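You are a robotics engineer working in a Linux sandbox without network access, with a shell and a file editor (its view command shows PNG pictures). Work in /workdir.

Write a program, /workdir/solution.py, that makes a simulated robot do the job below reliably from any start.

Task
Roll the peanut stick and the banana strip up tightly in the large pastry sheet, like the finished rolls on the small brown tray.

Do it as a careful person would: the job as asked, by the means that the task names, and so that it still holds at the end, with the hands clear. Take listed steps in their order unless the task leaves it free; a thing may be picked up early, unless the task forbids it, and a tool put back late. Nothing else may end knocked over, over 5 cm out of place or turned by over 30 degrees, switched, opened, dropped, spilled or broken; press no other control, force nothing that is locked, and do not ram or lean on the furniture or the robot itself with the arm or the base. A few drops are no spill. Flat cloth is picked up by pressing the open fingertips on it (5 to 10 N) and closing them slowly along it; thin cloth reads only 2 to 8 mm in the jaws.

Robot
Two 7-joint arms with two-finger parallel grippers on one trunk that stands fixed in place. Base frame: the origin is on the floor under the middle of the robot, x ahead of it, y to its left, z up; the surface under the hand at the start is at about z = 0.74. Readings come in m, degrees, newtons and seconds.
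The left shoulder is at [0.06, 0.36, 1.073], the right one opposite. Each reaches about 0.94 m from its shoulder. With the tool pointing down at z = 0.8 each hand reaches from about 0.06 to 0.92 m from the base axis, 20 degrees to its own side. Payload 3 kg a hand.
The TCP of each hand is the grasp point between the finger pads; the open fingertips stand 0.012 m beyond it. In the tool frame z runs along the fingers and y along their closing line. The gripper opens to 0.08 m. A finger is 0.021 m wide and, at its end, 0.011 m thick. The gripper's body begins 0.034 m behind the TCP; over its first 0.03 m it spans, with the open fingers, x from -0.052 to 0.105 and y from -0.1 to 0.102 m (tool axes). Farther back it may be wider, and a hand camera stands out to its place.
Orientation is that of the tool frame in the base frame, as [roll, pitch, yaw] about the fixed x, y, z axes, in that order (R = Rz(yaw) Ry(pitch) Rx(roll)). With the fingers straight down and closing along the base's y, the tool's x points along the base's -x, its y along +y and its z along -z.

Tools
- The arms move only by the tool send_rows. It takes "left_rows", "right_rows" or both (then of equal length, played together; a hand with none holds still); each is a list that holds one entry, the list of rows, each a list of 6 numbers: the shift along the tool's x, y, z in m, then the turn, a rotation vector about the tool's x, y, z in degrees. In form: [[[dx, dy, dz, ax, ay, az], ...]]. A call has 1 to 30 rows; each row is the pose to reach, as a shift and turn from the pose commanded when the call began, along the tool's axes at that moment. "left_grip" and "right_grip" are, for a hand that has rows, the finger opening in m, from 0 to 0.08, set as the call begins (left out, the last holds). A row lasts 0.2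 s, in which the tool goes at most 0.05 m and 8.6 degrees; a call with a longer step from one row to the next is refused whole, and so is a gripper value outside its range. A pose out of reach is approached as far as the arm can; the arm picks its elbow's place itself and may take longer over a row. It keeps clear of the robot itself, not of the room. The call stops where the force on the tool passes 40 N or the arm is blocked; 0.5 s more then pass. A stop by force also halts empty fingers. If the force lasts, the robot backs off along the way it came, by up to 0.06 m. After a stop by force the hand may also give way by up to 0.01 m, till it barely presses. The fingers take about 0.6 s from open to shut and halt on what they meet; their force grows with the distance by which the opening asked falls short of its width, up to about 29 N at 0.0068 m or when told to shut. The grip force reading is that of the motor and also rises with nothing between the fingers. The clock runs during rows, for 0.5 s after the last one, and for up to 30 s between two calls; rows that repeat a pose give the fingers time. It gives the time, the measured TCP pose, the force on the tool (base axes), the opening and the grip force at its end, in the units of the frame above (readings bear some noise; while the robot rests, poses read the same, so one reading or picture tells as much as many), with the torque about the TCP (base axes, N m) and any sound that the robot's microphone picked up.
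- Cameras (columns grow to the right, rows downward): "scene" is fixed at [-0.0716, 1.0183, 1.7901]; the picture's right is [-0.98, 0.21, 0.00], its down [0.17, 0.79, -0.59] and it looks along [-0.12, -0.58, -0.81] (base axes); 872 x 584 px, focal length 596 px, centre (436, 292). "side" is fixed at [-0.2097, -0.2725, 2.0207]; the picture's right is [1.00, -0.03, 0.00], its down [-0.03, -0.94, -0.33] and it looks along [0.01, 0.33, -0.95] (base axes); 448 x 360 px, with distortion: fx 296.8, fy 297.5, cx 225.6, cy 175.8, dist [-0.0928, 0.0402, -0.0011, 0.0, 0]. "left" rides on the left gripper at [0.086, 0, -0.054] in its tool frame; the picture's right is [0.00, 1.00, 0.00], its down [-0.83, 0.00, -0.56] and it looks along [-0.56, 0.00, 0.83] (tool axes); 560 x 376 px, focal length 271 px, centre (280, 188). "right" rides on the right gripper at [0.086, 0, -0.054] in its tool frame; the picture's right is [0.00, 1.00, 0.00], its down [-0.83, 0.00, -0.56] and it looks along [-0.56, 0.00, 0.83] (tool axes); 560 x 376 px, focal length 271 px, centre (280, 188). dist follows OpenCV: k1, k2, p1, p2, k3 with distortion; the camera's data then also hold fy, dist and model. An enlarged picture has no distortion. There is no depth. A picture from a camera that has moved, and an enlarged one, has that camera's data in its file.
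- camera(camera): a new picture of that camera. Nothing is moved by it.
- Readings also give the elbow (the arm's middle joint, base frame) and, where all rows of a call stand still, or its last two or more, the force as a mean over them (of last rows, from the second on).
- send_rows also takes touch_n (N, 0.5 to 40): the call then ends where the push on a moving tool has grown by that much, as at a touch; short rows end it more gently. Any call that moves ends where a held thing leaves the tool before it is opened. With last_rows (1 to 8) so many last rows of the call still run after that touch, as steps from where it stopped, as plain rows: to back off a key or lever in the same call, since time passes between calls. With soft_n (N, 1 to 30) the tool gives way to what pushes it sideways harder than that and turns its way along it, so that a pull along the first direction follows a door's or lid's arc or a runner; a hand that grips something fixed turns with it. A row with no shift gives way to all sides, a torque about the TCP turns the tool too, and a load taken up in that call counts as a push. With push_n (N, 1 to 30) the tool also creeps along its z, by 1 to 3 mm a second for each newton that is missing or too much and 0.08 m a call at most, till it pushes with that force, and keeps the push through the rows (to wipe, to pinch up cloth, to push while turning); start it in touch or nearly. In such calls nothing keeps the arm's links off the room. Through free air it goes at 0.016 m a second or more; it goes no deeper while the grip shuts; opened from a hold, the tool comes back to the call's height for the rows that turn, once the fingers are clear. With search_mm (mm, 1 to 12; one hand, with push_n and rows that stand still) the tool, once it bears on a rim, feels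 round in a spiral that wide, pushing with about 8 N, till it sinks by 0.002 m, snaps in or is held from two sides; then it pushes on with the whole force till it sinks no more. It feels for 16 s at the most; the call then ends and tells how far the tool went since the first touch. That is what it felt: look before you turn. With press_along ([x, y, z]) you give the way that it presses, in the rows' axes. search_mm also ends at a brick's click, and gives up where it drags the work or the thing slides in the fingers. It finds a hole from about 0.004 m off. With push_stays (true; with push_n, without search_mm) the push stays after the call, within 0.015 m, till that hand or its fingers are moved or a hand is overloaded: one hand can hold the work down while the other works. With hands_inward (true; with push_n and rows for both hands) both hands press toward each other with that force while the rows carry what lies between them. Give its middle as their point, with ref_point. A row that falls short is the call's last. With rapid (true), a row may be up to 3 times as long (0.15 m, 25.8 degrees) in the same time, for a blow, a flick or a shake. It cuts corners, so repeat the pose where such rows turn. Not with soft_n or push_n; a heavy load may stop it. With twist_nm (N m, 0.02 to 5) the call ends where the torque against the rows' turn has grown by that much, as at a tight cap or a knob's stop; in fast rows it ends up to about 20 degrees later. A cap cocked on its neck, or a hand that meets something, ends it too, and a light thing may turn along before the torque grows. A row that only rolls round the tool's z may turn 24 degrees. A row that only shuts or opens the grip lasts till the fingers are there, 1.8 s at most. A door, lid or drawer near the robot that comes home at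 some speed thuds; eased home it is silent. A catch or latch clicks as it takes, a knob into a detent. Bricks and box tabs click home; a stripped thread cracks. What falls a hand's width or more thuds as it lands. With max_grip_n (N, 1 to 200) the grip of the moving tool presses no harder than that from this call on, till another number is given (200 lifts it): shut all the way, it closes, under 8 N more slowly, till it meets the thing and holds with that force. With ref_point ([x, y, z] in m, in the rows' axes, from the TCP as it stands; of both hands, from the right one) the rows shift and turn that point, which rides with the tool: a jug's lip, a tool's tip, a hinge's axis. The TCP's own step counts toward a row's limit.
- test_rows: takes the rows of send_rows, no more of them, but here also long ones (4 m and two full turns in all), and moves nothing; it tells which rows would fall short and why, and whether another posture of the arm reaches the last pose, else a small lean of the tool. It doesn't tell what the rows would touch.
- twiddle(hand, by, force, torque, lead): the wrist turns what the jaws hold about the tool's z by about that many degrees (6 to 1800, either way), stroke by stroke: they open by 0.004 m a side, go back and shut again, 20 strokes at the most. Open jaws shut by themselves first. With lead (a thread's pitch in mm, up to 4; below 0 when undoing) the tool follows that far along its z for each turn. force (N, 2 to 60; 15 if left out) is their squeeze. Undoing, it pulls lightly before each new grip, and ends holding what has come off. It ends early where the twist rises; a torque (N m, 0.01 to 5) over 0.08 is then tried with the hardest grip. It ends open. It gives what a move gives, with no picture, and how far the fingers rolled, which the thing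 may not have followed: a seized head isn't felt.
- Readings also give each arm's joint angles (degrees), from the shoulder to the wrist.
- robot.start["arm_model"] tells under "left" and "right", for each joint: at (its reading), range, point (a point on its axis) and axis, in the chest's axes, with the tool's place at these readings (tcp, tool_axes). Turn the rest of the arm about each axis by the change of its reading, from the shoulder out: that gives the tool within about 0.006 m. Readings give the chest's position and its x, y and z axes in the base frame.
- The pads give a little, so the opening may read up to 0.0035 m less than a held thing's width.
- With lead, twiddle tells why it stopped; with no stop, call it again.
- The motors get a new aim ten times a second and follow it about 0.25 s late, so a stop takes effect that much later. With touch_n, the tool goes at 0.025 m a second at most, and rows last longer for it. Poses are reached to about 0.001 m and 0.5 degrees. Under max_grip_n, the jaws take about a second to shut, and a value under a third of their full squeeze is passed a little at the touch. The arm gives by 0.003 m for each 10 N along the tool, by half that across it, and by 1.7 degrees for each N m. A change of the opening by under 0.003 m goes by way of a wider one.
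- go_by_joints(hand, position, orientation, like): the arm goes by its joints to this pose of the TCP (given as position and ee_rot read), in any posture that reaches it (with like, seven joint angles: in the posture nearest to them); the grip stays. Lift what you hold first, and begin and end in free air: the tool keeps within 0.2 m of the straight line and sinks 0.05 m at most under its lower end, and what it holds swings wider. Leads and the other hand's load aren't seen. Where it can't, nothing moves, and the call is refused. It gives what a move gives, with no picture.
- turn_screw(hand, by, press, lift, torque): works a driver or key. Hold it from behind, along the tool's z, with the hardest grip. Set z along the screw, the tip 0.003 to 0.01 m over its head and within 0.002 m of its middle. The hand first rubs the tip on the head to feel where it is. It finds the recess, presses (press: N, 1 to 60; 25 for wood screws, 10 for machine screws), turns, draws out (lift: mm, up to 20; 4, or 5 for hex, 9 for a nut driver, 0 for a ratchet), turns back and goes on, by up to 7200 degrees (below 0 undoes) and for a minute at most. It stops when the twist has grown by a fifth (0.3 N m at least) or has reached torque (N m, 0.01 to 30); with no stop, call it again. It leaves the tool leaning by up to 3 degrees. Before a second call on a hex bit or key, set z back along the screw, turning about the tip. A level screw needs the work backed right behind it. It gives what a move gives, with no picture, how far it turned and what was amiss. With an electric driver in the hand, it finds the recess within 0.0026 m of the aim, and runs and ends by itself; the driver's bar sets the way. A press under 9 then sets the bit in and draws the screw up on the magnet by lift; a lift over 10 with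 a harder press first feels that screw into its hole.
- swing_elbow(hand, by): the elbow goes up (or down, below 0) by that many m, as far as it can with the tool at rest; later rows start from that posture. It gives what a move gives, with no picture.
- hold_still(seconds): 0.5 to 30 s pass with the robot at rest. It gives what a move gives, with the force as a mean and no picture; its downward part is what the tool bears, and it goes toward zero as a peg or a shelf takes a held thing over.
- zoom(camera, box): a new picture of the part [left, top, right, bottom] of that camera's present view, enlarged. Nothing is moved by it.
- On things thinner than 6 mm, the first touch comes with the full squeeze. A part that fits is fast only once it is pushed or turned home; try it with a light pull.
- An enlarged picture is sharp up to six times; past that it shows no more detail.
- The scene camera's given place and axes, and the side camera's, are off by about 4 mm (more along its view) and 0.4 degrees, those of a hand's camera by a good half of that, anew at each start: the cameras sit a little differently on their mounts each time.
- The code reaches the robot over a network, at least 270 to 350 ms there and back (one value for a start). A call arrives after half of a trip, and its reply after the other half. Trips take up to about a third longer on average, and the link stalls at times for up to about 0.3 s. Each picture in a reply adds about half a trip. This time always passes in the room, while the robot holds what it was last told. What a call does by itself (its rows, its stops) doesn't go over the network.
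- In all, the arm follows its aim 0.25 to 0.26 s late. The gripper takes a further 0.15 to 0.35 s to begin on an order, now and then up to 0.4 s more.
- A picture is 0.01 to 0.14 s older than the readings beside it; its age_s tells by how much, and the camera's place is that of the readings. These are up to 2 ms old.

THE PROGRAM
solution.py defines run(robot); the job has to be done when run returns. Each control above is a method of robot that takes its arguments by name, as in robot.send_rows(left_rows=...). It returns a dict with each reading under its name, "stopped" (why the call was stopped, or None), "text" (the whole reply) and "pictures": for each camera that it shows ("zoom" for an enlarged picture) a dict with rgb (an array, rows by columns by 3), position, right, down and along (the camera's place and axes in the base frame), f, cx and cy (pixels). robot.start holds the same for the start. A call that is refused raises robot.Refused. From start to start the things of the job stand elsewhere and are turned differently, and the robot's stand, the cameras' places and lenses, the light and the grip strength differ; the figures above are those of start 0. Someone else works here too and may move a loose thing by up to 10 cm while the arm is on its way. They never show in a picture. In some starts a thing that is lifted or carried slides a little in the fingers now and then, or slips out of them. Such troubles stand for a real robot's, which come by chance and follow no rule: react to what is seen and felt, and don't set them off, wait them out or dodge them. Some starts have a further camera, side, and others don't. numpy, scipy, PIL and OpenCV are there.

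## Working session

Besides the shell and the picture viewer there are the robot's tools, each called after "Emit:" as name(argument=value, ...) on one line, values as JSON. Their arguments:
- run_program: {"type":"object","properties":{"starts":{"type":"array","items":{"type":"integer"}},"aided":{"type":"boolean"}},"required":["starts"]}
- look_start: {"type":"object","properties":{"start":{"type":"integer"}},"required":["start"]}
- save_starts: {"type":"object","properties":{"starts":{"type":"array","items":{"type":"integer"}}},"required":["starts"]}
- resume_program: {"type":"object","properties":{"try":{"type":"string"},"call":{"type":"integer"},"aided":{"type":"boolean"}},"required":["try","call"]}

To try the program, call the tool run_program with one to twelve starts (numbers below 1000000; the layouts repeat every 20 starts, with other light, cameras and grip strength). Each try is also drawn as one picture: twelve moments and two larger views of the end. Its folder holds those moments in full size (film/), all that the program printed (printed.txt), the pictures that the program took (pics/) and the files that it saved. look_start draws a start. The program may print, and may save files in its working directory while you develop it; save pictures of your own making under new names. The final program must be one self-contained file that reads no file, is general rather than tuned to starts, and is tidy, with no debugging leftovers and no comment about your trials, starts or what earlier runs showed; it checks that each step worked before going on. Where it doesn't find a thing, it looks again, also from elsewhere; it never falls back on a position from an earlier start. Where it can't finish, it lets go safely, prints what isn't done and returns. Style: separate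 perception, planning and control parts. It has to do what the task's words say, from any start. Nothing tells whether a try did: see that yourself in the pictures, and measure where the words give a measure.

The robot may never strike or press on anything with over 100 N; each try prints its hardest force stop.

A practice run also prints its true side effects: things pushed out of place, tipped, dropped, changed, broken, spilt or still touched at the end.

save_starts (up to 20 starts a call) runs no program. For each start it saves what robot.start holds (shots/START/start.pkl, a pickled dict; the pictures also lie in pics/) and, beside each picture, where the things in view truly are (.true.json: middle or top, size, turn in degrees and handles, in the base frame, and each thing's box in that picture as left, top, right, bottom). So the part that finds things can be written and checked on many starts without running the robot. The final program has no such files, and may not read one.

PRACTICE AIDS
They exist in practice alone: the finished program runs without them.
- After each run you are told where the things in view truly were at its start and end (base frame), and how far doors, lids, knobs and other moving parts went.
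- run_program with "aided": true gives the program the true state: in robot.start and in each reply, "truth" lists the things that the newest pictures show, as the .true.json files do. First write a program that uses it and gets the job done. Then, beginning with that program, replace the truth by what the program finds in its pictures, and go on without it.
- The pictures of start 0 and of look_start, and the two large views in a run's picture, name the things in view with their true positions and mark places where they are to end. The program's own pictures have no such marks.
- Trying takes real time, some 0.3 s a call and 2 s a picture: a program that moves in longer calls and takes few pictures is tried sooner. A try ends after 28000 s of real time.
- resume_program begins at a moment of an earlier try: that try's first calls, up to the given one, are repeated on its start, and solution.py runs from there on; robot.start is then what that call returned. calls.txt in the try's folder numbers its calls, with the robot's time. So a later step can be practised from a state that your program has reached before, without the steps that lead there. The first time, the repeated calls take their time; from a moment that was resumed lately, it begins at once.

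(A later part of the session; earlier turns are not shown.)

```bash
cd /workdir; for d in $(ls -d runs/017* | sort -V); do echo $d; cut -c1-200 $d/log.txt | sed 's/  */ /g'; done
```

```text
runs/017_start10
start gap 0.29 elbows [0.16 0.35 1.38] [ 0.25 -0.28 1.33] [] [ 5. 4. -1. 119. 0. 57. 3.] [21. 24. 4. 96. -2. 60. 25.]
ready gap 0.184 elbows [0.22 0.29 1.35] [ 0.21 -0.32 1.36] [] [ 17. 18. 15. 129. -8. 34. -48.] [ 6. 14. 15. 135. -7. 31. -67.]
swing gap 0.245 elbows [0.3 0.43 1.29] [ 0.21 -0.32 1.36] [] [-34. 41. 66. 126. -53. 50. -19.] [ 6. 14. 15. 135. -7. 32. -66.]
swing gap 0.311 elbows [0.3 0.43 1.29] [ 0.26 -0.47 1.3 ] [] [-34. 41. 66. 126. -53. 49. -19.] [-48. 38. 69. 131. -53. 47. -36.]
mid gap 0.24 elbows [0.34 0.38 1.24] [ 0.32 -0.44 1.25] [] [-18. 50. 55. 117. -60. 47. -12.] [-31. 47. 56. 125. -62. 44. -26.]
far gap 0.196 elbows [0.36 0.37 1.2 ] [ 0.35 -0.42 1.21] [] [-14. 58. 52. 98. -56. 54. -24.] [-25. 56. 53. 106. -58. 51. -37.]
far tilt gap 0.148 elbows [0.37 0.36 1.16] [ 0.37 -0.4 1.18] [] [-12. 66. 56. 84. -45. 71. -36.] [-20. 62. 55. 90. -45. 70. -48.]
over gap 0.345 elbows [0.31 0.34 1.28] [ 0.3 -0.4 1.29] [] [-10. 40. 46. 121. -89. 38. 16.] [-24. 37. 47. 129. -97. 28. 7.]
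near gap 0.276 elbows [0.32 0.37 1.27] [ 0.29 -0.43 1.3 ] [] [-18. 44. 57. 130. -62. 41. -2.] [-35. 37. 58. 141. -63. 34. -19.]
near tilt gap 0.373 elbows [0.28 0.33 1.31] [ 0.26 -0.39 1.33] [] [ -7. 34. 50. 136. -88. 37. 28.] [ -25. 27. 50. 147. -103. 25. 23.]
over2 gap 0.161 elbows [0.36 0.39 1.19] [ 0.34 -0.42 1.23] [] [-19. 60. 59. 102. -36. 69. -32.] [-26. 52. 57. 108. -35. 69. -46.]
far gap 0.189 elbows [0.36 0.36 1.2 ] [ 0.35 -0.4 1.23] [] [-13. 57. 50. 99. -54. 52. -25.] [-21. 52. 49. 106. -53. 48. -38.]
runs/017_start11
start gap 0.412 elbows [0.04 0.35 1.4 ] [ 0.12 -0.32 1.39] [] [-19. -19. 2. 141. 1. 57. -18.] [ 30. -2. 6. 127. 0. 55. 36.]
ready gap 0.206 elbows [0.11 0.31 1.39] [ 0.11 -0.32 1.39] [] [ 18. -3. 20. 159. 3. 23. -54.] [ 34. -3. 4. 159. 0. 24. -52.]
swing gap 0.139 elbows [-0.02 0.17 1.33] [ 0.11 -0.32 1.39] [] [-43. -35. 91. 154. 59. 42. -93.] [ 34. -3. 4. 159. 0. 24. -52.]
swing gap 0.22 elbows [-0.02 0.17 1.33] [ 0.22 -0.48 1.33] [] [-43. -35. 91. 154. 59. 42. -93.] [120. -35. -91. 154. -59. 43. -10.]
mid gap 0.274 elbows [0.22 0.29 1.35] [ 0.29 -0.41 1.3 ] [] [ 9. 18. 29. 150. -31. 16. -23.] [ 149. -39. -116. 145. -70. 37. 2.]
far gap 0.231 elbows [0.26 0.31 1.32] [ 0.32 -0.42 1.26] [] [ 4. 26. 28. 136. -29. 24. -34.] [ 150. -47. -120. 131. -66. 44. -10.]
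far tilt gap 0.171 elbows [0.28 0.33 1.31] [ 0.34 -0.44 1.23] [] [ -4. 31. 36. 125. -16. 43. -48.] [ 149. -54. -117. 122. -49. 57. -26.]
over gap 0.382 elbows [0.18 0.27 1.36] [ 0.28 -0.4 1.31] [] [ 35. 14. 2. 146. -92. 16. 37.] [ 149. -36. -112. 148. -102. 45. 31.]
near gap 0.313 elbows [0.18 0.28 1.37] [ 0.3 -0.43 1.28] [] [ 20. 12. 27. 160. -30. 10. -15.] [ 145. -44. -108. 154. -81. 42. 18.]
near tilt gap 0.39 elbows [0.14 0.26 1.37] [ 0.26 -0.36 1.33] [] [ 54. 9. -2. 158. -90. 16. 51.] [ 157. -31. -108. 159. -100. 43. 47.]
over2 gap 0.166 elbows [0.23 0.3 1.34] [ 0.33 -0.47 1.21] [] [ 3. 21. 34. 138. 5. 45. -57.] [ 142. -59. -108. 134. -48. 61. -19.]
far gap 0.218 elbows [0.24 0.28 1.33] [ 0.33 -0.44 1.24] [] [ 16. 24. 18. 136. -20. 22. -40.] [ 148. -51. -116. 131. -70. 48. -9.]
runs/017_start26
start gap 0.313 elbows [0.05 0.35 1.4 ] [ 0.05 -0.35 1.4 ] [] [ 10. -16. 9. 139. 3. 56. 17.] [ 8. -16. 9. 139. 3. 57. 15.]
ready gap 0.174 elbows [0.25 0.25 1.31] [ 0.17 -0.34 1.38] [] [ 21. 29. 20. 113. -14. 41. -49.] [ 10. 4. 1. 148. -0. 27. -70.]
swing gap 0.235 elbows [0.36 0.39 1.2 ] [ 0.17 -0.34 1.38] [] [-21. 62. 72. 108. -66. 66. -20.] [ 10. 4. 1. 148. -0. 27. -70.]
swing gap 0.33 elbows [0.36 0.39 1.2 ] [ 0.2 -0.58 1.27] [] [-21. 62. 72. 108. -66. 66. -20.] [-76. 49. 83. 143. -66. 54. -26.]
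mid gap 0.254 elbows [0.38 0.34 1.15] [ 0.27 -0.55 1.24] [] [-10. 69. 65. 100. -71. 64. -17.] [-58. 53. 68. 137. -75. 50. -16.]
far gap 0.204 elbows [0.38 0.29 1.12] [ 0.3 -0.54 1.2 ] [] [ -1. 76. 63. 76. -68. 69. -31.] [-50. 60. 64. 119. -71. 55. -27.]
far tilt gap 0.15 elbows [0.36 0.23 1.08] [ 0.32 -0.52 1.18] [] [ 10. 82. 65. 50. -56. 87. -44.] [-46. 64. 66. 107. -56. 70. -38.]
over gap 0.332 elbows [0.36 0.33 1.2 ] [ 0.26 -0.52 1.28] [] [ -7. 59. 58. 107. -95. 52. 4.] [ -56. 43. 65. 141. -108. 41. 13.]
ERR right [2.6 2.7 3.7] t: 16.6 left_position: [0.4321, -0.0755, 0.7969] left_ee_rot: [179.8, 0.1, 82.0] left_force: [0.5, 0.3, 0.5] left_torque: [-0.05, -0.02, -0.06] left_grip_width: 0.0801 left_gri
near gap 0.288 elbows [0.37 0.36 1.19] [ 0.25 -0.54 1.27] [] [-13. 63. 66. 116. -73. 58. -6.] [-62. 46. 71. 150. -78. 44. -7.]
ERR right [-2.2 -2.8 -3.3] t: 18.1 left_position: [0.409, -0.0721, 0.7966] left_ee_rot: [159.8, 0.3, 81.8] left_force: [0.3, 0.6, -0.8] left_torque: [0.02, 0.0, -0.02] left_grip_width: 0.0801 left_gri
near tilt gap 0.37 elbows [0.35 0.34 1.23] [ 0.24 -0.51 1.3 ] [] [-10. 53. 62. 126. -96. 52. 18.] [ -60. 38. 70. 158. -112. 41. 27.]
over2 gap 0.175 elbows [0.38 0.3 1.12] [ 0.3 -0.54 1.21] [] [ -2. 75. 66. 79. -47. 84. -34.] [-52. 58. 68. 122. -46. 70. -36.]
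far gap 0.198 elbows [0.37 0.29 1.12] [ 0.3 -0.52 1.22] [] [ 0. 73. 60. 76. -64. 67. -31.] [-48. 55. 61. 120. -67. 51. -28.]
runs/017_start30
start gap 0.379 elbows [0.07 0.36 1.4 ] [ 0.23 -0.31 1.35] [] [ 1. -14. 2. 136. 0. 58. 2.] [ 14. 19. 5. 104. -2. 57. 20.]
ready gap 0.184 elbows [0.22 0.29 1.35] [ 0.21 -0.33 1.36] [] [ 17. 18. 14. 129. -8. 34. -49.] [ 5. 14. 17. 135. -8. 31. -66.]
swing gap 0.261 elbows [0.32 0.47 1.24] [ 0.21 -0.33 1.36] [] [-40. 55. 75. 124. -66. 61. -13.] [ 5. 14. 17. 135. -8. 31. -66.]
swing gap 0.341 elbows [0.32 0.47 1.24] [ 0.28 -0.53 1.24] [] [-40. 55. 75. 124. -66. 61. -13.] [-54. 56. 78. 130. -68. 60. -28.]
mid gap 0.258 elbows [0.36 0.42 1.19] [ 0.33 -0.49 1.2 ] [] [-26. 62. 65. 115. -72. 58. -8.] [-40. 61. 67. 124. -75. 57. -21.]
far gap 0.213 elbows [0.37 0.4 1.16] [ 0.36 -0.46 1.17] [] [-21. 68. 63. 97. -68. 62. -20.] [-32. 67. 65. 104. -71. 62. -32.]
far tilt gap 0.168 elbows [0.38 0.38 1.13] [ 0.37 -0.42 1.14] [] [-17. 74. 66. 83. -56. 77. -32.] [-26. 71. 66. 89. -57. 77. -43.]
over gap 0.34 elbows [0.34 0.39 1.24] [ 0.32 -0.48 1.24] [] [-22. 51. 60. 122. -97. 50. 15.] [ -40. 52. 63. 130. -105. 44. 4.]
near gap 0.296 elbows [0.34 0.42 1.22] [ 0.31 -0.5 1.24] [] [-27. 57. 66. 128. -74. 53. 3.] [-46. 54. 69. 139. -78. 51. -12.]
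near tilt gap 0.367 elbows [0.33 0.38 1.26] [ 0.29 -0.48 1.27] [] [-21. 47. 64. 136. -96. 51. 28.] [ -45. 46. 68. 148. -107. 44. 16.]
over2 gap 0.191 elbows [0.37 0.41 1.15] [ 0.35 -0.46 1.18] [] [-24. 70. 68. 100. -47. 75. -26.] [-34. 64. 67. 107. -47. 77. -39.]
far gap 0.209 elbows [0.37 0.39 1.17] [ 0.36 -0.45 1.19] [] [-19. 66. 61. 98. -66. 61. -21.] [-30. 62. 61. 105. -67. 58. -33.]
runs/017_start31
start gap 0.401 elbows [-0.01 0.33 1.39] [ 0.1 -0.31 1.39] [] [-21. -29. 2. 151. 1. 58. -20.] [ -4. -4. 39. 126. 3. 57. 33.]
ready gap 0.197 elbows [0.11 0.31 1.39] [ 0.1 -0.31 1.4 ] [] [ 19. -3. 20. 159. 2. 23. -53.] [ 6. -4. 34. 159. 5. 24. -55.]
swing gap 0.135 elbows [0.01 0.2 1.36] [ 0.11 -0.31 1.39] [] [-43. -27. 91. 155. 51. 36. -87.] [ 6. -3. 34. 159. 5. 24. -55.]
swing gap 0.178 elbows [0.01 0.2 1.36] [ 0.16 -0.37 1.39] [] [-43. -27. 91. 155. 51. 35. -87.] [112. -11. -79. 158. -24. 26. -34.]
mid gap 0.256 elbows [0.22 0.3 1.35] [ 0.26 -0.35 1.33] [] [ 7. 18. 31. 149. -33. 18. -22.] [ 164. -27. -130. 147. -54. 26. -7.]
far gap 0.229 elbows [0.26 0.31 1.33] [ 0.31 -0.41 1.27] [] [ 2. 26. 30. 135. -31. 25. -32.] [ 153. -43. -123. 132. -62. 41. -13.]
far tilt gap 0.168 elbows [0.29 0.33 1.3 ] [ 0.33 -0.43 1.24] [] [ -6. 32. 38. 126. -17. 43. -46.] [ 151. -51. -118. 123. -47. 55. -27.]
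over gap 0.384 elbows [0.19 0.28 1.36] [ 0.27 -0.39 1.32] [] [ 32. 14. 6. 146. -92. 16. 37.] [ 150. -34. -114. 148. -102. 42. 32.]
near gap 0.315 elbows [0.18 0.28 1.37] [ 0.29 -0.42 1.29] [] [ 18. 12. 28. 160. -32. 11. -13.] [ 146. -42. -109. 154. -79. 40. 17.]
near tilt gap 0.389 elbows [0.14 0.26 1.37] [ 0.26 -0.36 1.33] [] [ 50. 9. 2. 158. -90. 16. 50.] [ 158. -30. -109. 159. -99. 42. 47.]
over2 gap 0.165 elbows [0.24 0.31 1.34] [ 0.33 -0.47 1.22] [] [ 0. 22. 37. 138. 2. 45. -55.] [ 142. -58. -109. 134. -48. 61. -19.]
far gap 0.223 elbows [0.25 0.29 1.33] [ 0.33 -0.44 1.25] [] [ 12. 24. 20. 136. -21. 22. -39.] [ 148. -51. -117. 131. -70. 47. -9.]
```

```bash
cd /workdir; ls; ls dev runs shots; cat dev/lib.py
```

```text
dev
pics
runs
shots
solution.py
start0
dev:
blank.png
e1.py
e10.py
e11.py
e12.py
e13.py
e14.py
e2.py
e3.py
e4.py
e5.py
e6.py
e7.py
e8.py
e9.py
lib.py
lib2.py
lib3.py
lib4.py
m.png
m_left.png
m_right.png
m_scene.png
m_side.png
mm.py
mont.py
t1.py
t2.py

runs:
002_start0
003_start0
004_start0
006_start0
006_start20
006_start40
006_start60
007_start0
007_start20
007_start40
007_start60
008_start0
008_start20
008_start40
008_start60
009_start0
009_start100
009_start20
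009_start40
009_start60
009_start80
010_start0
010_start100
010_start20
010_start40
010_start60
010_start80
011_start0
011_start100
011_start20
011_start40
011_start60
011_start80
012_start11
012_start111
012_start31
012_start51
012_start71
012_start91
013_start108
013_start128
013_start148
013_start28
013_start48
013_start68
013_start8
013_start88
014_start108
014_start128
014_start148
014_start28
014_start48
014_start68
014_start8
014_start88
015_start108
015_start28
015_start48
015_start68
015_start8
015_start88
016_start68
017_start10
017_start11
017_start26
017_start30
017_start31

shots:
0
1
10
100
11
12
120
13
14
15
16
17
18
19
2
20
3
4
40
5
6
60
7
8
80
9
import numpy as np, cv2, time
from scipy.spatial.transform import Rotation as Rot, Slerp

DOWN = np.diag([-1., 1., -1.])
def rz(a): return Rot.from_euler('z', a, degrees=True).as_matrix()
def ry(a): return Rot.from_euler('y', a, degrees=True).as_matrix()
def rx(a): return Rot.from_euler('x', a, degrees=True).as_matrix()
def down(yaw=0): return rz(yaw) @ DOWN

class Bot:
    def __init__(s, robot):
        s.r = robot; s.last = robot.start; s.n = 0
        s.cmd = {h: s.meas(h) for h in ('left', 'right')}
    def meas(s, h):
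        return np.array(s.last[h + '_position'], float), Rot.from_euler('xyz', s.last[h + '_ee_rot'], degrees=True).as_matrix()
    def path(s, h, wps, step=0.045, astep=8.0):
        p0, R0 = s.cmd[h]; out = []
        for p, R in wps:
            p = np.array(p, float)
            rv = Rot.from_matrix(R0.T @ R).as_rotvec()
            n = max(1, int(np.ceil(np.linalg.norm(p - p0) / step)), int(np.ceil(np.degrees(np.linalg.norm(rv)) / astep)))
            for i in range(1, n + 1):
                out.append((p0 + (p - p0) * i / n, R0 @ Rot.from_rotvec(rv * i / n).as_matrix()))
            p0, R0 = p, R
        return out
    def send(s, paths, grips={}, **kw):
        n = max(len(p) for p in paths.values())
        paths = {h: p + [p[-1]] * (n - len(p)) for h, p in paths.items()}
        k = 0
        while k < n:
            m = min(30, n - k)
            for h, pa in paths.items():
                for j in range(m):
                    if np.degrees(np.linalg.norm(Rot.from_matrix(s.cmd[h][1].T @ pa[k + j][1]).as_rotvec())) > 170: m = j; break
            a = dict(kw)
            for h, pa in paths.items():
                p0, R0 = s.cmd[h]
                a[h + '_rows'] = [[[float(x) for x in np.r_[R0.T @ (p - p0), Rot.from_matrix(R0.T @ R).as_rotvec(degrees=True)]] for p, R in pa[k:k + m]]]
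                if grips.get(h) is not None: a[h + '_grip'] = float(grips[h])
            s.last = s.r.send_rows(**a)
            if s.last['stopped'] or 'push_n' in kw:
                if s.last['stopped']: print('STOP', s.last['stopped'])
                for h in paths: s.cmd[h] = s.meas(h)
                if s.last['stopped']: return s.last
            else:
                for h, pa in paths.items(): s.cmd[h] = pa[k + m - 1]
            k += m
        return s.last
    def go(s, h, p=None, R=None, grip=None, step=0.045, astep=8.0, hold=0, **kw):
        p = s.cmd[h][0] if p is None else p
        R = s.cmd[h][1] if R is None else R
        pa = s.path(h, [(p, R)], step, astep)
        return s.send({h: pa + [pa[-1]] * hold}, {h: grip}, **kw)
    def via(s, h, wps, grip=None, step=0.045, astep=8.0, hold=0, **kw):
        pa = s.path(h, wps, step, astep)
        return s.send({h: pa + [pa[-1]] * hold}, {h: grip}, **kw)
    def rep(s, h, tag=''):
        l = s.last
        print(f"[{l['t']:.1f}] {tag} {h} p", l[h + '_position'], l[h + '_ee_rot'], 'F', l[h + '_force'], 'w', l[h + '_grip_width'], 'gf', l[h + '_grip_force'], 'err mm', np.round(1000 * (s.meas(h)[0] - s.cmd[h][0]), 1))
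    def shot(s, cam, name, box=None):
        if box is None: r = s.r.camera(camera=cam); pic = r['pictures'][cam]
        else: r = s.r.zoom(camera=cam, box=box); pic = r['pictures']['zoom']
        s.n += 1
        if name != 'tmp': cv2.imwrite(f'x{s.n:02d}_{name}.png', (pic['rgb'][::-1, ::-1] if pic['down'][2] > 0 else pic['rgb'])[..., ::-1])
        if 'truth' in r: s.truth = r['truth']
        return pic
def thing(truth, name):
    if isinstance(truth, dict): truth = truth['things']
    return [t for t in truth if t['name'] == name][0]
def look_pose(target, dist, az, el, roll_flip=False):
    """tool pose whose camera looks at target from dist, heading az (deg, direction of view), pitch el below the horizon"""
    a = np.array([np.cos(np.radians(az)) * np.cos(np.radians(el)), np.sin(np.radians(az)) * np.cos(np.radians(el)), -np.sin(np.radians(el))])
    R = rz(az) @ ry(el - 55.7) @ DOWN
    cam = np.array(target) - dist * a
    return cam - R @ np.array([0.086, 0, -0.054]), R

def wrap90(a): return (a + 90) % 180 - 90
def place_stick(b, t, dest, h='left'):
    c = np.array(t['centre']); yaw = t['yaw']
    # tool x along the stick
    y = min([yaw + k * 180 for k in (-2, -1, 0, 1, 2)], key=lambda a: abs(a + 70))
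    b.go(h, c + [0, 0, 0.08], down(y), grip=0.04)
    b.go(h, c + [0, 0, 0.006], step=0.02)
    b.go(h, grip=0.0, max_grip_n=12); b.rep(h, 'grasp')
    b.via(h, [(c + [0, 0, 0.06], down(y)), (np.array(dest) + [0, 0, 0.06], down(-90))])
    b.go(h, np.array(dest) + [0, 0, 0.0065], step=0.015); b.rep(h, 'put')
    b.go(h, grip=0.022)
    b.go(h, np.array(dest) + [0, 0, 0.07], step=0.03)
def show(b):
    for t in b.last.get('truth', []) or getattr(b,'truth',[]):
        if t['name'] in ('large pastry sheet', 'peanut stick', 'banana strip'): print('    ', {k: v for k, v in t.items() if k not in ('size', 'box')})

def proj(pic, P):
    d = np.array(P) - pic['position']; z = d @ pic['along']
    return np.array([pic['cx'] + pic['f'] * (d @ pic['right']) / z, pic['cy'] + pic['f'] * (d @ pic['down']) / z])
def campose(b, h):
    p, R = b.meas(h)
    return dict(position=p + R @ [0.086, 0, -0.054], right=R[:, 1], down=R @ [-0.8265, 0, -0.5629], along=R @ [-0.5629, 0, 0.8265], f=271.3, cx=280, cy=188)
def zshot(b, h, name, P, width):
    c = campose(b, h); u, v = proj(c, P); w = 271.3 * width / ((np.array(P) - c['position']) @ c['along']) / 2; hh = w * 376 / 560
    return b.shot(h, name, [int(max(0, u - w)), int(max(0, v - hh)), int(min(560, u + w)), int(min(376, v + hh))])

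import os, builtins
START = int(os.getcwd().split('start')[-1].split('_')[0]) if 'start' in os.getcwd() else 0
VAR = START // 20
_log = open('log.txt', 'a')
def print(*a): builtins.print(*a, file=_log, flush=True)
def sync(b, h): b.cmd[h] = b.meas(h)
def pinch(b, h, x, y, z0, yaw=90, w=0.035, F=8):
    b.go(h, [x, y, z0+0.045], down(yaw), grip=w)
    b.go(h, [x, y, z0+0.017], step=0.015)
    b.go(h, push_n=F, hold=5)
    b.go(h, push_n=F, hold=5, grip=0.0, max_grip_n=200); b.rep(h, 'pinch')
    p, R = b.meas(h); b.cmd[h] = (p - [0, 0, 0.0003*F], down(yaw))
    return b.last[h + '_grip_width']

HANDS = (('left', 1), ('right', -1))
def both(b, wps, grip=None, step=0.045, astep=8.0, hold=0, **kw):
    """wps: (x, y0, half span, z[, tilt about y]); both hands mirror each other"""
    paths = {}
    for h, s in HANDS:
        paths[h] = b.path(h, [([w[0], w[1] + s * w[2], w[3]], ry(w[4] if len(w) > 4 else 0) @ down(-90 * s)) for w in wps], step, astep)
    n = max(map(len, paths.values())) + hold
    paths = {h: p + [p[-1]] * (n - len(p)) for h, p in paths.items()}
    return b.send(paths, {h: grip for h in paths}, **kw)
def stay(b, grip=None, hold=1, **kw):
    return b.send({h: [b.cmd[h]] * hold for h, s in HANDS}, {h: grip for h, s in HANDS}, **kw)
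def rep2(b, tag): b.rep('left', tag); b.rep('right', tag)
def pinch2(b, x, y0, hs, z0, w=0.035, F=8):
    both(b, [(x, y0, hs, z0+0.045)], grip=w)
    both(b, [(x, y0, hs, z0+0.017)], step=0.015); rep2(b, 'above')
    stay(b, push_n=F, hold=6); rep2(b, 'press')
    stay(b, push_n=F, hold=5, grip=0.0, max_grip_n=200); rep2(b, 'pinch')
    for h, s in HANDS: b.cmd[h] = (b.meas(h)[0] - [0, 0, 0.0003*F], down(-90*s))
def observe(b, name, xc, y0, z0, top=True, width=0.13):
    pl, Rl = look_pose([xc, y0+0.085, z0+0.01], 0.22, -90, 16)
    pr, Rr = look_pose([xc, y0-0.085, z0+0.01], 0.22, 90, 16)
    b.send({'left': b.path('left', [(pl, Rl)]), 'right': b.path('right', [(pr, Rr)])})
    zshot(b, 'left', name+'L', [xc, y0+0.07, z0+0.015], width)
    zshot(b, 'right', name+'R', [xc, y0-0.07, z0+0.015], width)
    show(b)
```

```bash
cd /workdir; cat dev/lib4.py; echo ------------; cat dev/e13.py; echo -----------; cat dev/e14.py; cat dev/mm.py
```

```text
class Fr:
    def __init__(s, o, yaw): s.o=np.array([o[0],o[1],0.756]); s.yaw=yaw; s.R=rz(yaw)
    def P(s,u,v,z): return s.o+s.R@np.array([u,v,z])
    def inv(s,p): p=np.array(p,float); return (p-s.o)@s.R
LEAN=[7.0]
def tip(F,k,u,v,z,tilt=0,lean=None):
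    lean=LEAN[0] if lean is None else lean
    R=F.R@ry(tilt)@rx(-lean*k)@down(-90*k)
    return F.P(u,v,z+0.0105*np.sin(np.radians(lean)))-0.012*R[:,2],R
def check(b,hs):
    for h in hs:
        e=b.meas(h)[0]-b.cmd[h][0]
        if np.linalg.norm(e)>0.004: print('ERR',h,np.round(e*1000,1),b.last['text'][:300].replace('\n',' ')); sync(b,h)
def two(b,F,wps,hs,v0,grip=None,step=0.045,astep=8.0,hold=0,**kw):
    paths={h:b.path(h,[tip(F,k,w[0],v0+k*hs,*w[1:]) for w in wps],step,astep) for h,k in HANDS}
    n=max(map(len,paths.values()))+hold
    paths={h:p+[p[-1]]*(n-len(p)) for h,p in paths.items()}
    b.send(paths,{h:grip for h in paths},**kw); check(b,paths)
def one(b,F,h,wps,v0,grip=None,step=0.045,**kw):
    k=1 if h=='left' else -1
    b.via(h,[tip(F,k,w[0],v0,w[1],w[2] if len(w)>2 else 0,0) for w in wps],grip=grip,step=step,**kw); check(b,[h])
def board_frame(T):
    bd=thing(T,'blue pastry board'); return Fr(bd['centre'],bd['yaw']+90)
def corners(b,F,fresh=True):
    if fresh: b.shot('left','tmp')
    return F.inv(thing(b.truth,'large pastry sheet')['corners'])
def sticks(b,F):
    return np.array([F.inv(thing(b.truth,n)['centre']) for n in ('peanut stick','banana strip')])
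def zs(b,name,h='left',box=(110,130,450,358)):
    return b.shot(h,name,list(box))
def lg(b,F,tag):
    c=corners(b,F); l=b.last
    try: st=np.round(1000*sticks(b,F)[:,0])
    except IndexError: st=None
    print(f"[{l['t']:.0f}]",tag,'w',l['left_grip_width'],l['right_grip_width'],'sheet',np.round(1000*c[:,0]),np.round(1000*c[:,2]),'sticks',st)
    return c
def edge_u(c,s,v):
    k=c[np.argsort(s*c[:,0])[:2]]
    return k[0,0]+(k[1,0]-k[0,0])*(v-k[0,1])/(k[1,1]-k[0,1])
def pull(b,F,s,over,hs=0.068,N=8,step=0.001,inset=0.027):
    target=-s*(0.11+over)
    for it in range(4):
        c=lg(b,F,'state'); v0=c[:,1].mean()
        u={h:edge_u(c,s,v0+k*hs) for h,k in HANDS}
        if max(abs(target-x) for x in u.values())<0.0025: return
        for z,st in ((0.03,0.045),(0.004,0.012)):
            b.send({h:b.path(h,[tip(F,k,u[h]+s*inset,v0+k*hs,z)],st) for h,k in HANDS},{h:0.0 for h,k in HANDS})
        stay(b,push_n=N,hold=6)
        n=int(max(abs(target-x) for x in u.values())/step)+1
        p0={h:b.cmd[h] for h,k in HANDS}
        for i0 in range(0,n,30):
            paths={}
            for h,k in HANDS:
                p,R=b.cmd[h]; paths[h]=[]
                for i in range(i0+1,min(n,i0+30)+1):
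                    q=p0[h][0]+F.R@[(target-u[h])*i/n,0,0]; q[2]=p[2]; paths[h].append((q,R))
            b.send(paths,{},push_n=N)
        print('F',b.last['left_force'],b.last['right_force'])
        b.send({h:b.path(h,[(b.cmd[h][0]+[0,0,0.03],b.cmd[h][1])],0.015) for h,s in HANDS})
        for h,k in HANDS: sync(b,h)
def scoop(b,F,s,th,hs,S,lipu=0.006,dz=0.007):
    c=corners(b,F); v0=c[:,1].mean(); e=-0.11*s
    over=np.mean([s*(e-edge_u(c,s,v0+k*hs)) for h,k in HANDS]); print('over',over)
    t=np.radians(th); u1=-(over-dz*np.tan(t)); w=(dz+0.003)/np.sin(t)
    W=lambda a,z,w: (e+s*(a+np.cos(t)*w/2),z+np.sin(t)*w/2,-s*th)
    two(b,F,[W(u1-0.006,0.04,w)],hs,v0,grip=w)
    two(b,F,[W(u1-0.006,-dz,w)],hs,v0,step=0.012)
    two(b,F,[W(min(u1+0.001,-0.003),-dz,w),W(min(u1+0.003,-0.003),-0.003,w),W(-0.002,0.003,w)],hs,v0,step=0.003)
    n=int(np.ceil(w/0.009))
    for i in range(1,n+1):
        g=w*(1-i/n)
        two(b,F,[W(min(lipu,-0.002+0.004*i),0.003,g)],hs,v0,grip=g,max_grip_n=200,hold=0 if g else 3)
    lg(b,F,'shut'); S('shut')
    return v0,e-s*over
def fold(b,F,s,ue,uf,H,hs,v0,S,g=0.011,extra=0.003,tau=25):
    free=abs(ue-uf)-g; r2=free-H+0.003
    wp=[(uf-s*0.85*free*np.cos(np.radians(a)),0.85*free*np.sin(np.radians(a)),-s*t) for a,t in ((25,15),(45,10),(65,5))]
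    wp+=[(uf+s*k*r2*np.sin(np.radians(a)),H+k*r2*np.cos(np.radians(a)),s*tau*t) for a,t,k in ((0,0,0.9),(25,0.3,0.92),(50,0.6,0.95),(70,0.9,1.0))]
    wp.append((uf+s*(r2+extra),H+0.005,s*tau))
    two(b,F,wp,hs,v0,step=0.007,astep=4); lg(b,F,'over'); S('over')
    return wp[-1]
def put(b,F,name,u,v0,h='left'):
    b.shot('left','tmp'); t=thing(T0[0],name)
    c=np.array(t['centre']); yaw=t['yaw']; dest=F.P(u,v0,0.009)
    y=min([yaw+k*180 for k in (-2,-1,0,1,2)],key=lambda a:abs(a+70))
    b.go(h,c+[0,0,0.08],down(y),grip=0.04)
    b.go(h,c+[0,0,0.008],step=0.02)
    b.go(h,grip=0.0,max_grip_n=12)
    b.via(h,[(c+[0,0,0.06],down(y)),(dest+[0,0,0.06],down(F.yaw-90))])
    b.go(h,dest+[0,0,0.0085],step=0.015)
    b.go(h,grip=0.022)
    b.go(h,dest+[0,0,0.07],step=0.03)
T0=[None]
def squeeze(b,F,h,uc,v0,w=0.06,N=8,z=0.0045):
    one(b,F,h,[(uc,0.04)],v0,grip=w); one(b,F,h,[(uc,z)],v0,step=0.012)
    b.go(h,grip=0.0,max_grip_n=N); print('squeeze',b.last[h+'_grip_width'])
def park(b,F,h,v0): one(b,F,h,[(-0.02,0.12)],v0+(0.27 if h=='left' else -0.27))
def fill(b,F,L1):
    c=corners(b,F); v0=c[:,1].mean(); uc=edge_u(c,-1,v0)-L1-0.016
    park(b,F,'right',v0)
    put(b,F,'peanut stick',uc-0.016,v0); put(b,F,'banana strip',uc+0.016,v0)
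    squeeze(b,F,'left',uc,v0); b.go('left',grip=0.045); one(b,F,'left',[(uc,0.05)],v0); one(b,F,'left',[(uc,0.06)],v0+0.1)
def watch(b,F,uc,v0,h='left',dist=0.22,el=12):
    k=1 if h=='left' else -1
    p,R=look_pose(F.P(uc,v0+k*0.085,0.01),dist,F.yaw-90*k,el); b.go(h,p,R,grip=0.08)
def endshot(b,F,name,uc,v0,h='left',width=0.11):
    zshot(b,h,name,F.P(uc,v0+(0.075 if h=='left' else -0.075),0.012),width)
def fk(model,q):
    R=np.eye(3); t=np.zeros(3); pts=[]; axs=[]
    for p,a,q0,qi in zip(model['point'],model['axis'],model['at'],q):
        p=R@np.array(p)+t; a=R@np.array(a); pts.append(p); axs.append(a)
        Q=Rot.from_rotvec(a/np.linalg.norm(a)*np.radians(qi-q0)).as_matrix(); R=Q@R; t=Q@(t-p)+p
    return np.array(pts),np.array(axs),R@np.array(model['tcp'])+t
def bulges(model,l):
    out=[]
    for h,k in HANDS:
        P,A,tcp=fk(model[h],l[h+'_joint angles']); out.append(P[5]-k*0.09*A[5])
    return out
def gap(b):
    a,c=bulges(b.r.start['arm_model'],b.last); return round(float(np.linalg.norm(a-c)),3)
------------
def run(robot):
    b = Bot(robot); T = T0[0] = robot.start['truth']; b.truth=T; F=board_frame(T)
    L1,ex1,ex2,tau,mode=[(0.048,0.002,0.004,25,0),(0.048,0.002,0.004,25,1),(0.044,0.002,0.006,25,0),(0.052,0.0,0.004,25,0),(0.064,0.002,0.004,25,2),(0.048,0.004,0.008,10,0)][VAR%6]
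    S=lambda n: zs(b,f'{VAR}{n}')
    c=corners(b,F,False); v0=c[:,1].mean(); hs=0.07
    two(b,F,[(0.03,0.12)],0.1,v0)
    pull(b,F,-1,0.010)
    fill(b,F,L1)
    v0,ue=scoop(b,F,-1,15,hs,S)
    uf=sticks(b,F)[:,0].max()+0.008
    u,z,t=fold(b,F,-1,ue,uf,0.0175,hs,v0,S,extra=ex1,tau=tau)
    stay(b,grip=0.008,hold=1)
    two(b,F,[(u-0.012,z+0.002,t),(u-0.02,0.05,0)],hs,v0,step=0.006)
    if mode==2:
        two(b,F,[(u-0.02,0.06,0)],0.15,v0); uc=sticks(b,F)[:,0].mean()
        squeeze(b,F,'left',uc,v0,w=0.044); b.go('left',grip=0.044); one(b,F,'left',[(uc,0.05)],v0); one(b,F,'left',[(uc,0.06)],v0+0.1)
    uc=sticks(b,F)[:,0].mean(); watch(b,F,uc,v0); endshot(b,F,f'{VAR}f1',uc,v0)
    two(b,F,[(-0.03,0.06)],0.1,v0)
    pull(b,F,1,0.010,N=7,step=0.002)
    v0,ue=scoop(b,F,1,20,hs,S)
    uf=sticks(b,F)[:,0].min()-0.009
    u,z,t=fold(b,F,1,ue,uf,0.0195,hs,v0,S,extra=ex2,tau=tau)
    stay(b,grip=0.008,hold=1)
    two(b,F,[(u+0.012,z+0.002,t),(u+0.02,0.06,0)],hs,v0,step=0.006)
    lg(b,F,'f2'); uc=sticks(b,F)[:,0].mean(); uw=-0.07 if mode==0 else uc
    watch(b,F,uw,v0,dist=0.26); E=lambda n,u: endshot(b,F,f'{VAR}{n}',u,v0)
    E('f2',uc); h='right'
    squeeze(b,F,h,uc,v0,w=0.048,N=10,z=0.006); E('grip',uc)
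    if mode==0:
        one(b,F,h,[(uc,0.03)],v0,step=0.008); E('lift',uc)
        one(b,F,h,[(-0.145,0.03),(-0.145,0.009)],v0,step=0.012)
        one(b,F,h,[(-0.12,0.009)],v0,step=0.004); E('edge',-0.12)
        one(b,F,h,[(-0.085,0.009),(-0.07,0.0065),(-0.06,0.0065)],v0,step=0.004); uc=-0.06
    elif mode==1:
        one(b,F,h,[(uc,0.03)],v0,step=0.008); E('lift',uc)
        one(b,F,h,[(uc,0.018),(uc+0.012,0.014)],v0,step=0.003); E('edge',uc)
        one(b,F,h,[(uc+0.025,0.008),(uc+0.035,0.0065)],v0,step=0.003); uc+=0.035
    b.go(h,grip=0.048); one(b,F,h,[(uc,0.05)],v0,step=0.012)
    watch(b,F,uc,v0,h='right'); E('end',uc); endshot(b,F,f'{VAR}endR',uc,v0,'right'); lg(b,F,'end')
-----------
def run(robot):
    b = Bot(robot); T = robot.start['truth']; b.truth=T; F=board_frame(T); LEAN[0]=0
    c=corners(b,F,False); v0=c[:,1].mean(); hs=0.068
    def st(tag):
        l=b.last; print(tag,'gap',gap(b),'elbows',np.round(l['left_elbow'],2),np.round(l['right_elbow'],2),[k for k in l if 'lean' in k or 'short' in k],np.round(l['left_joint angles']),np.round(l['right_joint angles']))
    st('start')
    two(b,F,[(0,0.1)],0.12,v0); st('ready')
    by=-[0.06,0.12][VAR%2]
    for h,k in HANDS: b.last=robot.swing_elbow(hand=h,by=by); st('swing')
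    two(b,F,[(0.0,0.03)],hs,v0); st('mid')
    two(b,F,[(0.1,0.03)],hs,v0); st('far')
    two(b,F,[(0.11,0.04,15)],hs,v0); st('far tilt')
    two(b,F,[(0.03,0.05,-25)],hs,v0); st('over')
    two(b,F,[(-0.09,0.03,0)],hs,v0); st('near')
    two(b,F,[(-0.11,0.03,-20)],hs,v0); st('near tilt')
    two(b,F,[(0.0,0.05,25)],hs,v0); st('over2')
    two(b,F,[(0.1,0.03)],hs,v0); st('far')
    b.shot('scene','scene')
import sys,glob; sys.path.insert(0,'dev'); from mont import mont
import re
ds=sorted(glob.glob('runs/*'),key=lambda d:[int(x) for x in re.findall(r'\d+',d)][:2])
tag=sys.argv[1]
if tag=='last': tag=ds[-1].split('/')[1][:3]
ds=[d for d in ds if d.split('/')[1].startswith(tag)]
w=int(sys.argv[2]) if len(sys.argv)>2 else 330
sel=sys.argv[3] if len(sys.argv)>3 else ':'
if len(sys.argv)>4: ds=eval('ds['+sys.argv[4]+']')
rows=[]
for d in ds:
    f=sorted(glob.glob(d+'/x*.png'))
    rows.append([f[i] for i in eval(sel) if i<len(f)] if sel.startswith('[') else eval('f['+sel+']'))
n=max(map(len,rows)); cols=min(n,2000//w)
import cv2,numpy as np
cv2.imwrite('dev/blank.png',np.zeros((10,10,3),np.uint8))
nn=-(-n//cols)*cols if n>cols or n*2>2000//w else n
if n*2<=2000//w: cols=(2000//w)//n*n
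fs=sum([r+['dev/blank.png']*(nn-len(r)) for r in rows],[])
print([d.split('/')[1] for d in ds]); mont(fs,'dev/m.png',cols,w,int(w*376/560))
```

```bash
cd /workdir; python3 dev/mm.py 015 480 ':' '4:5'; ls runs/015_start88; cat runs/015_start88/log.txt; cat runs/015_start88/calls.txt | tail -5
```

```text
['015_start88']
calls.txt
film
film.png
log.txt
pics
printed.txt
solution.py
x10_4shut.png
x12_4over.png
x13_4f1.png
x20_4shut.png
x22_4over.png
x24_4f2.png
x25_4grip.png
x26_4end.png
x27_4endR.png
[3] state w 0.0802 0.08 sheet [ 74.  74. -96. -96.] [0. 0. 0. 0.] sticks [ 23. -69.]
F [-1.3, 0.4, 3.7] [-6.3, 3.6, 12.9]
[22] state w 0.0 0.0002 sheet [ 90.  93. -76. -79.] [0. 0. 0. 0.] sticks [ 23. -69.]
F [-1.2, -2.1, 5.8] [-5.1, 3.6, 9.7]
[36] state w 0.0 0.0002 sheet [107. 109. -60. -61.] [0. 0. 0. 0.] sticks [ 23. -69.]
STOP stopped in row 10 (right hand): the arm was blocked (forearm on the other arm); the commanded pose is now the measured one
F [0.1, -0.7, 0.2] [-0.3, 0.1, 0.7]
[46] state w 0.0 0.0002 sheet [113. 112. -56. -55.] [0. 0. 0. 0.] sticks [ 23. -69.]
F [-4.8, 0.4, 5.6] [-1.1, -0.2, 3.0]
squeeze 0.0305
over 0.0075014970059880184
[116] shut w 0.0016 0.0015 sheet [105. 107. -49. -51.] [ 5. 13.  0.  0.] sticks [30. 46.]
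[123] over w 0.0016 0.0015 sheet [ 55.  53. -49. -51.] [7. 9. 0. 0.] sticks [27. 44.]
squeeze 0.0335
[144] state w 0.0796 0.0072 sheet [ 57.  55. -49. -51.] [12.  7.  0.  0.] sticks [28. 45.]
F [4.5, 0.3, 9.4] [4.2, 0.0, 6.2]
[160] state w 0.0 0.0002 sheet [  -6. -102. -119.  -10.] [ 8.  0.  0. 11.] sticks [-35. -19.]
F [4.2, -0.6, 5.5] [1.9, -0.1, 6.9]
[170] state w 0.0 0.0002 sheet [ -10.  -18. -114. -119.] [11.  8.  0.  0.] sticks [-40. -24.]
F [3.3, 2.4, 5.3] [1.1, 0.3, 4.2]
[178] state w 0.0 0.0002 sheet [ -10.  -18. -114. -119.] [11.  8.  0.  0.] sticks [-41. -24.]
F [3.6, 0.8, 4.9] [-1.6, -2.2, 8.9]
over 0.007981249999999995
[199] shut w 0.0013 0.0014 sheet [  -9.  -21. -106. -106.] [11.  8.  7. 12.] sticks [-41. -25.]
[206] over w 0.0013 0.0014 sheet [ -3.  -4. -54. -51.] [33. 28.  9.  5.] sticks [-41. -25.]
[211] f2 w 0.0084 0.009 sheet [  0.  -5. -54. -52.] [14.  7.  8.  3.] sticks [-41. -25.]
squeeze 0.0332
[227] end w 0.0804 0.0798 sheet [-14. -16. -57. -54.] [6. 2. 1. 5.] sticks [-43. -26.]
125 224.6 s send_rows
126 226.7 s send_rows
127 227.1 s zoom
128 227.6 s zoom
129 228.2 s camera
```

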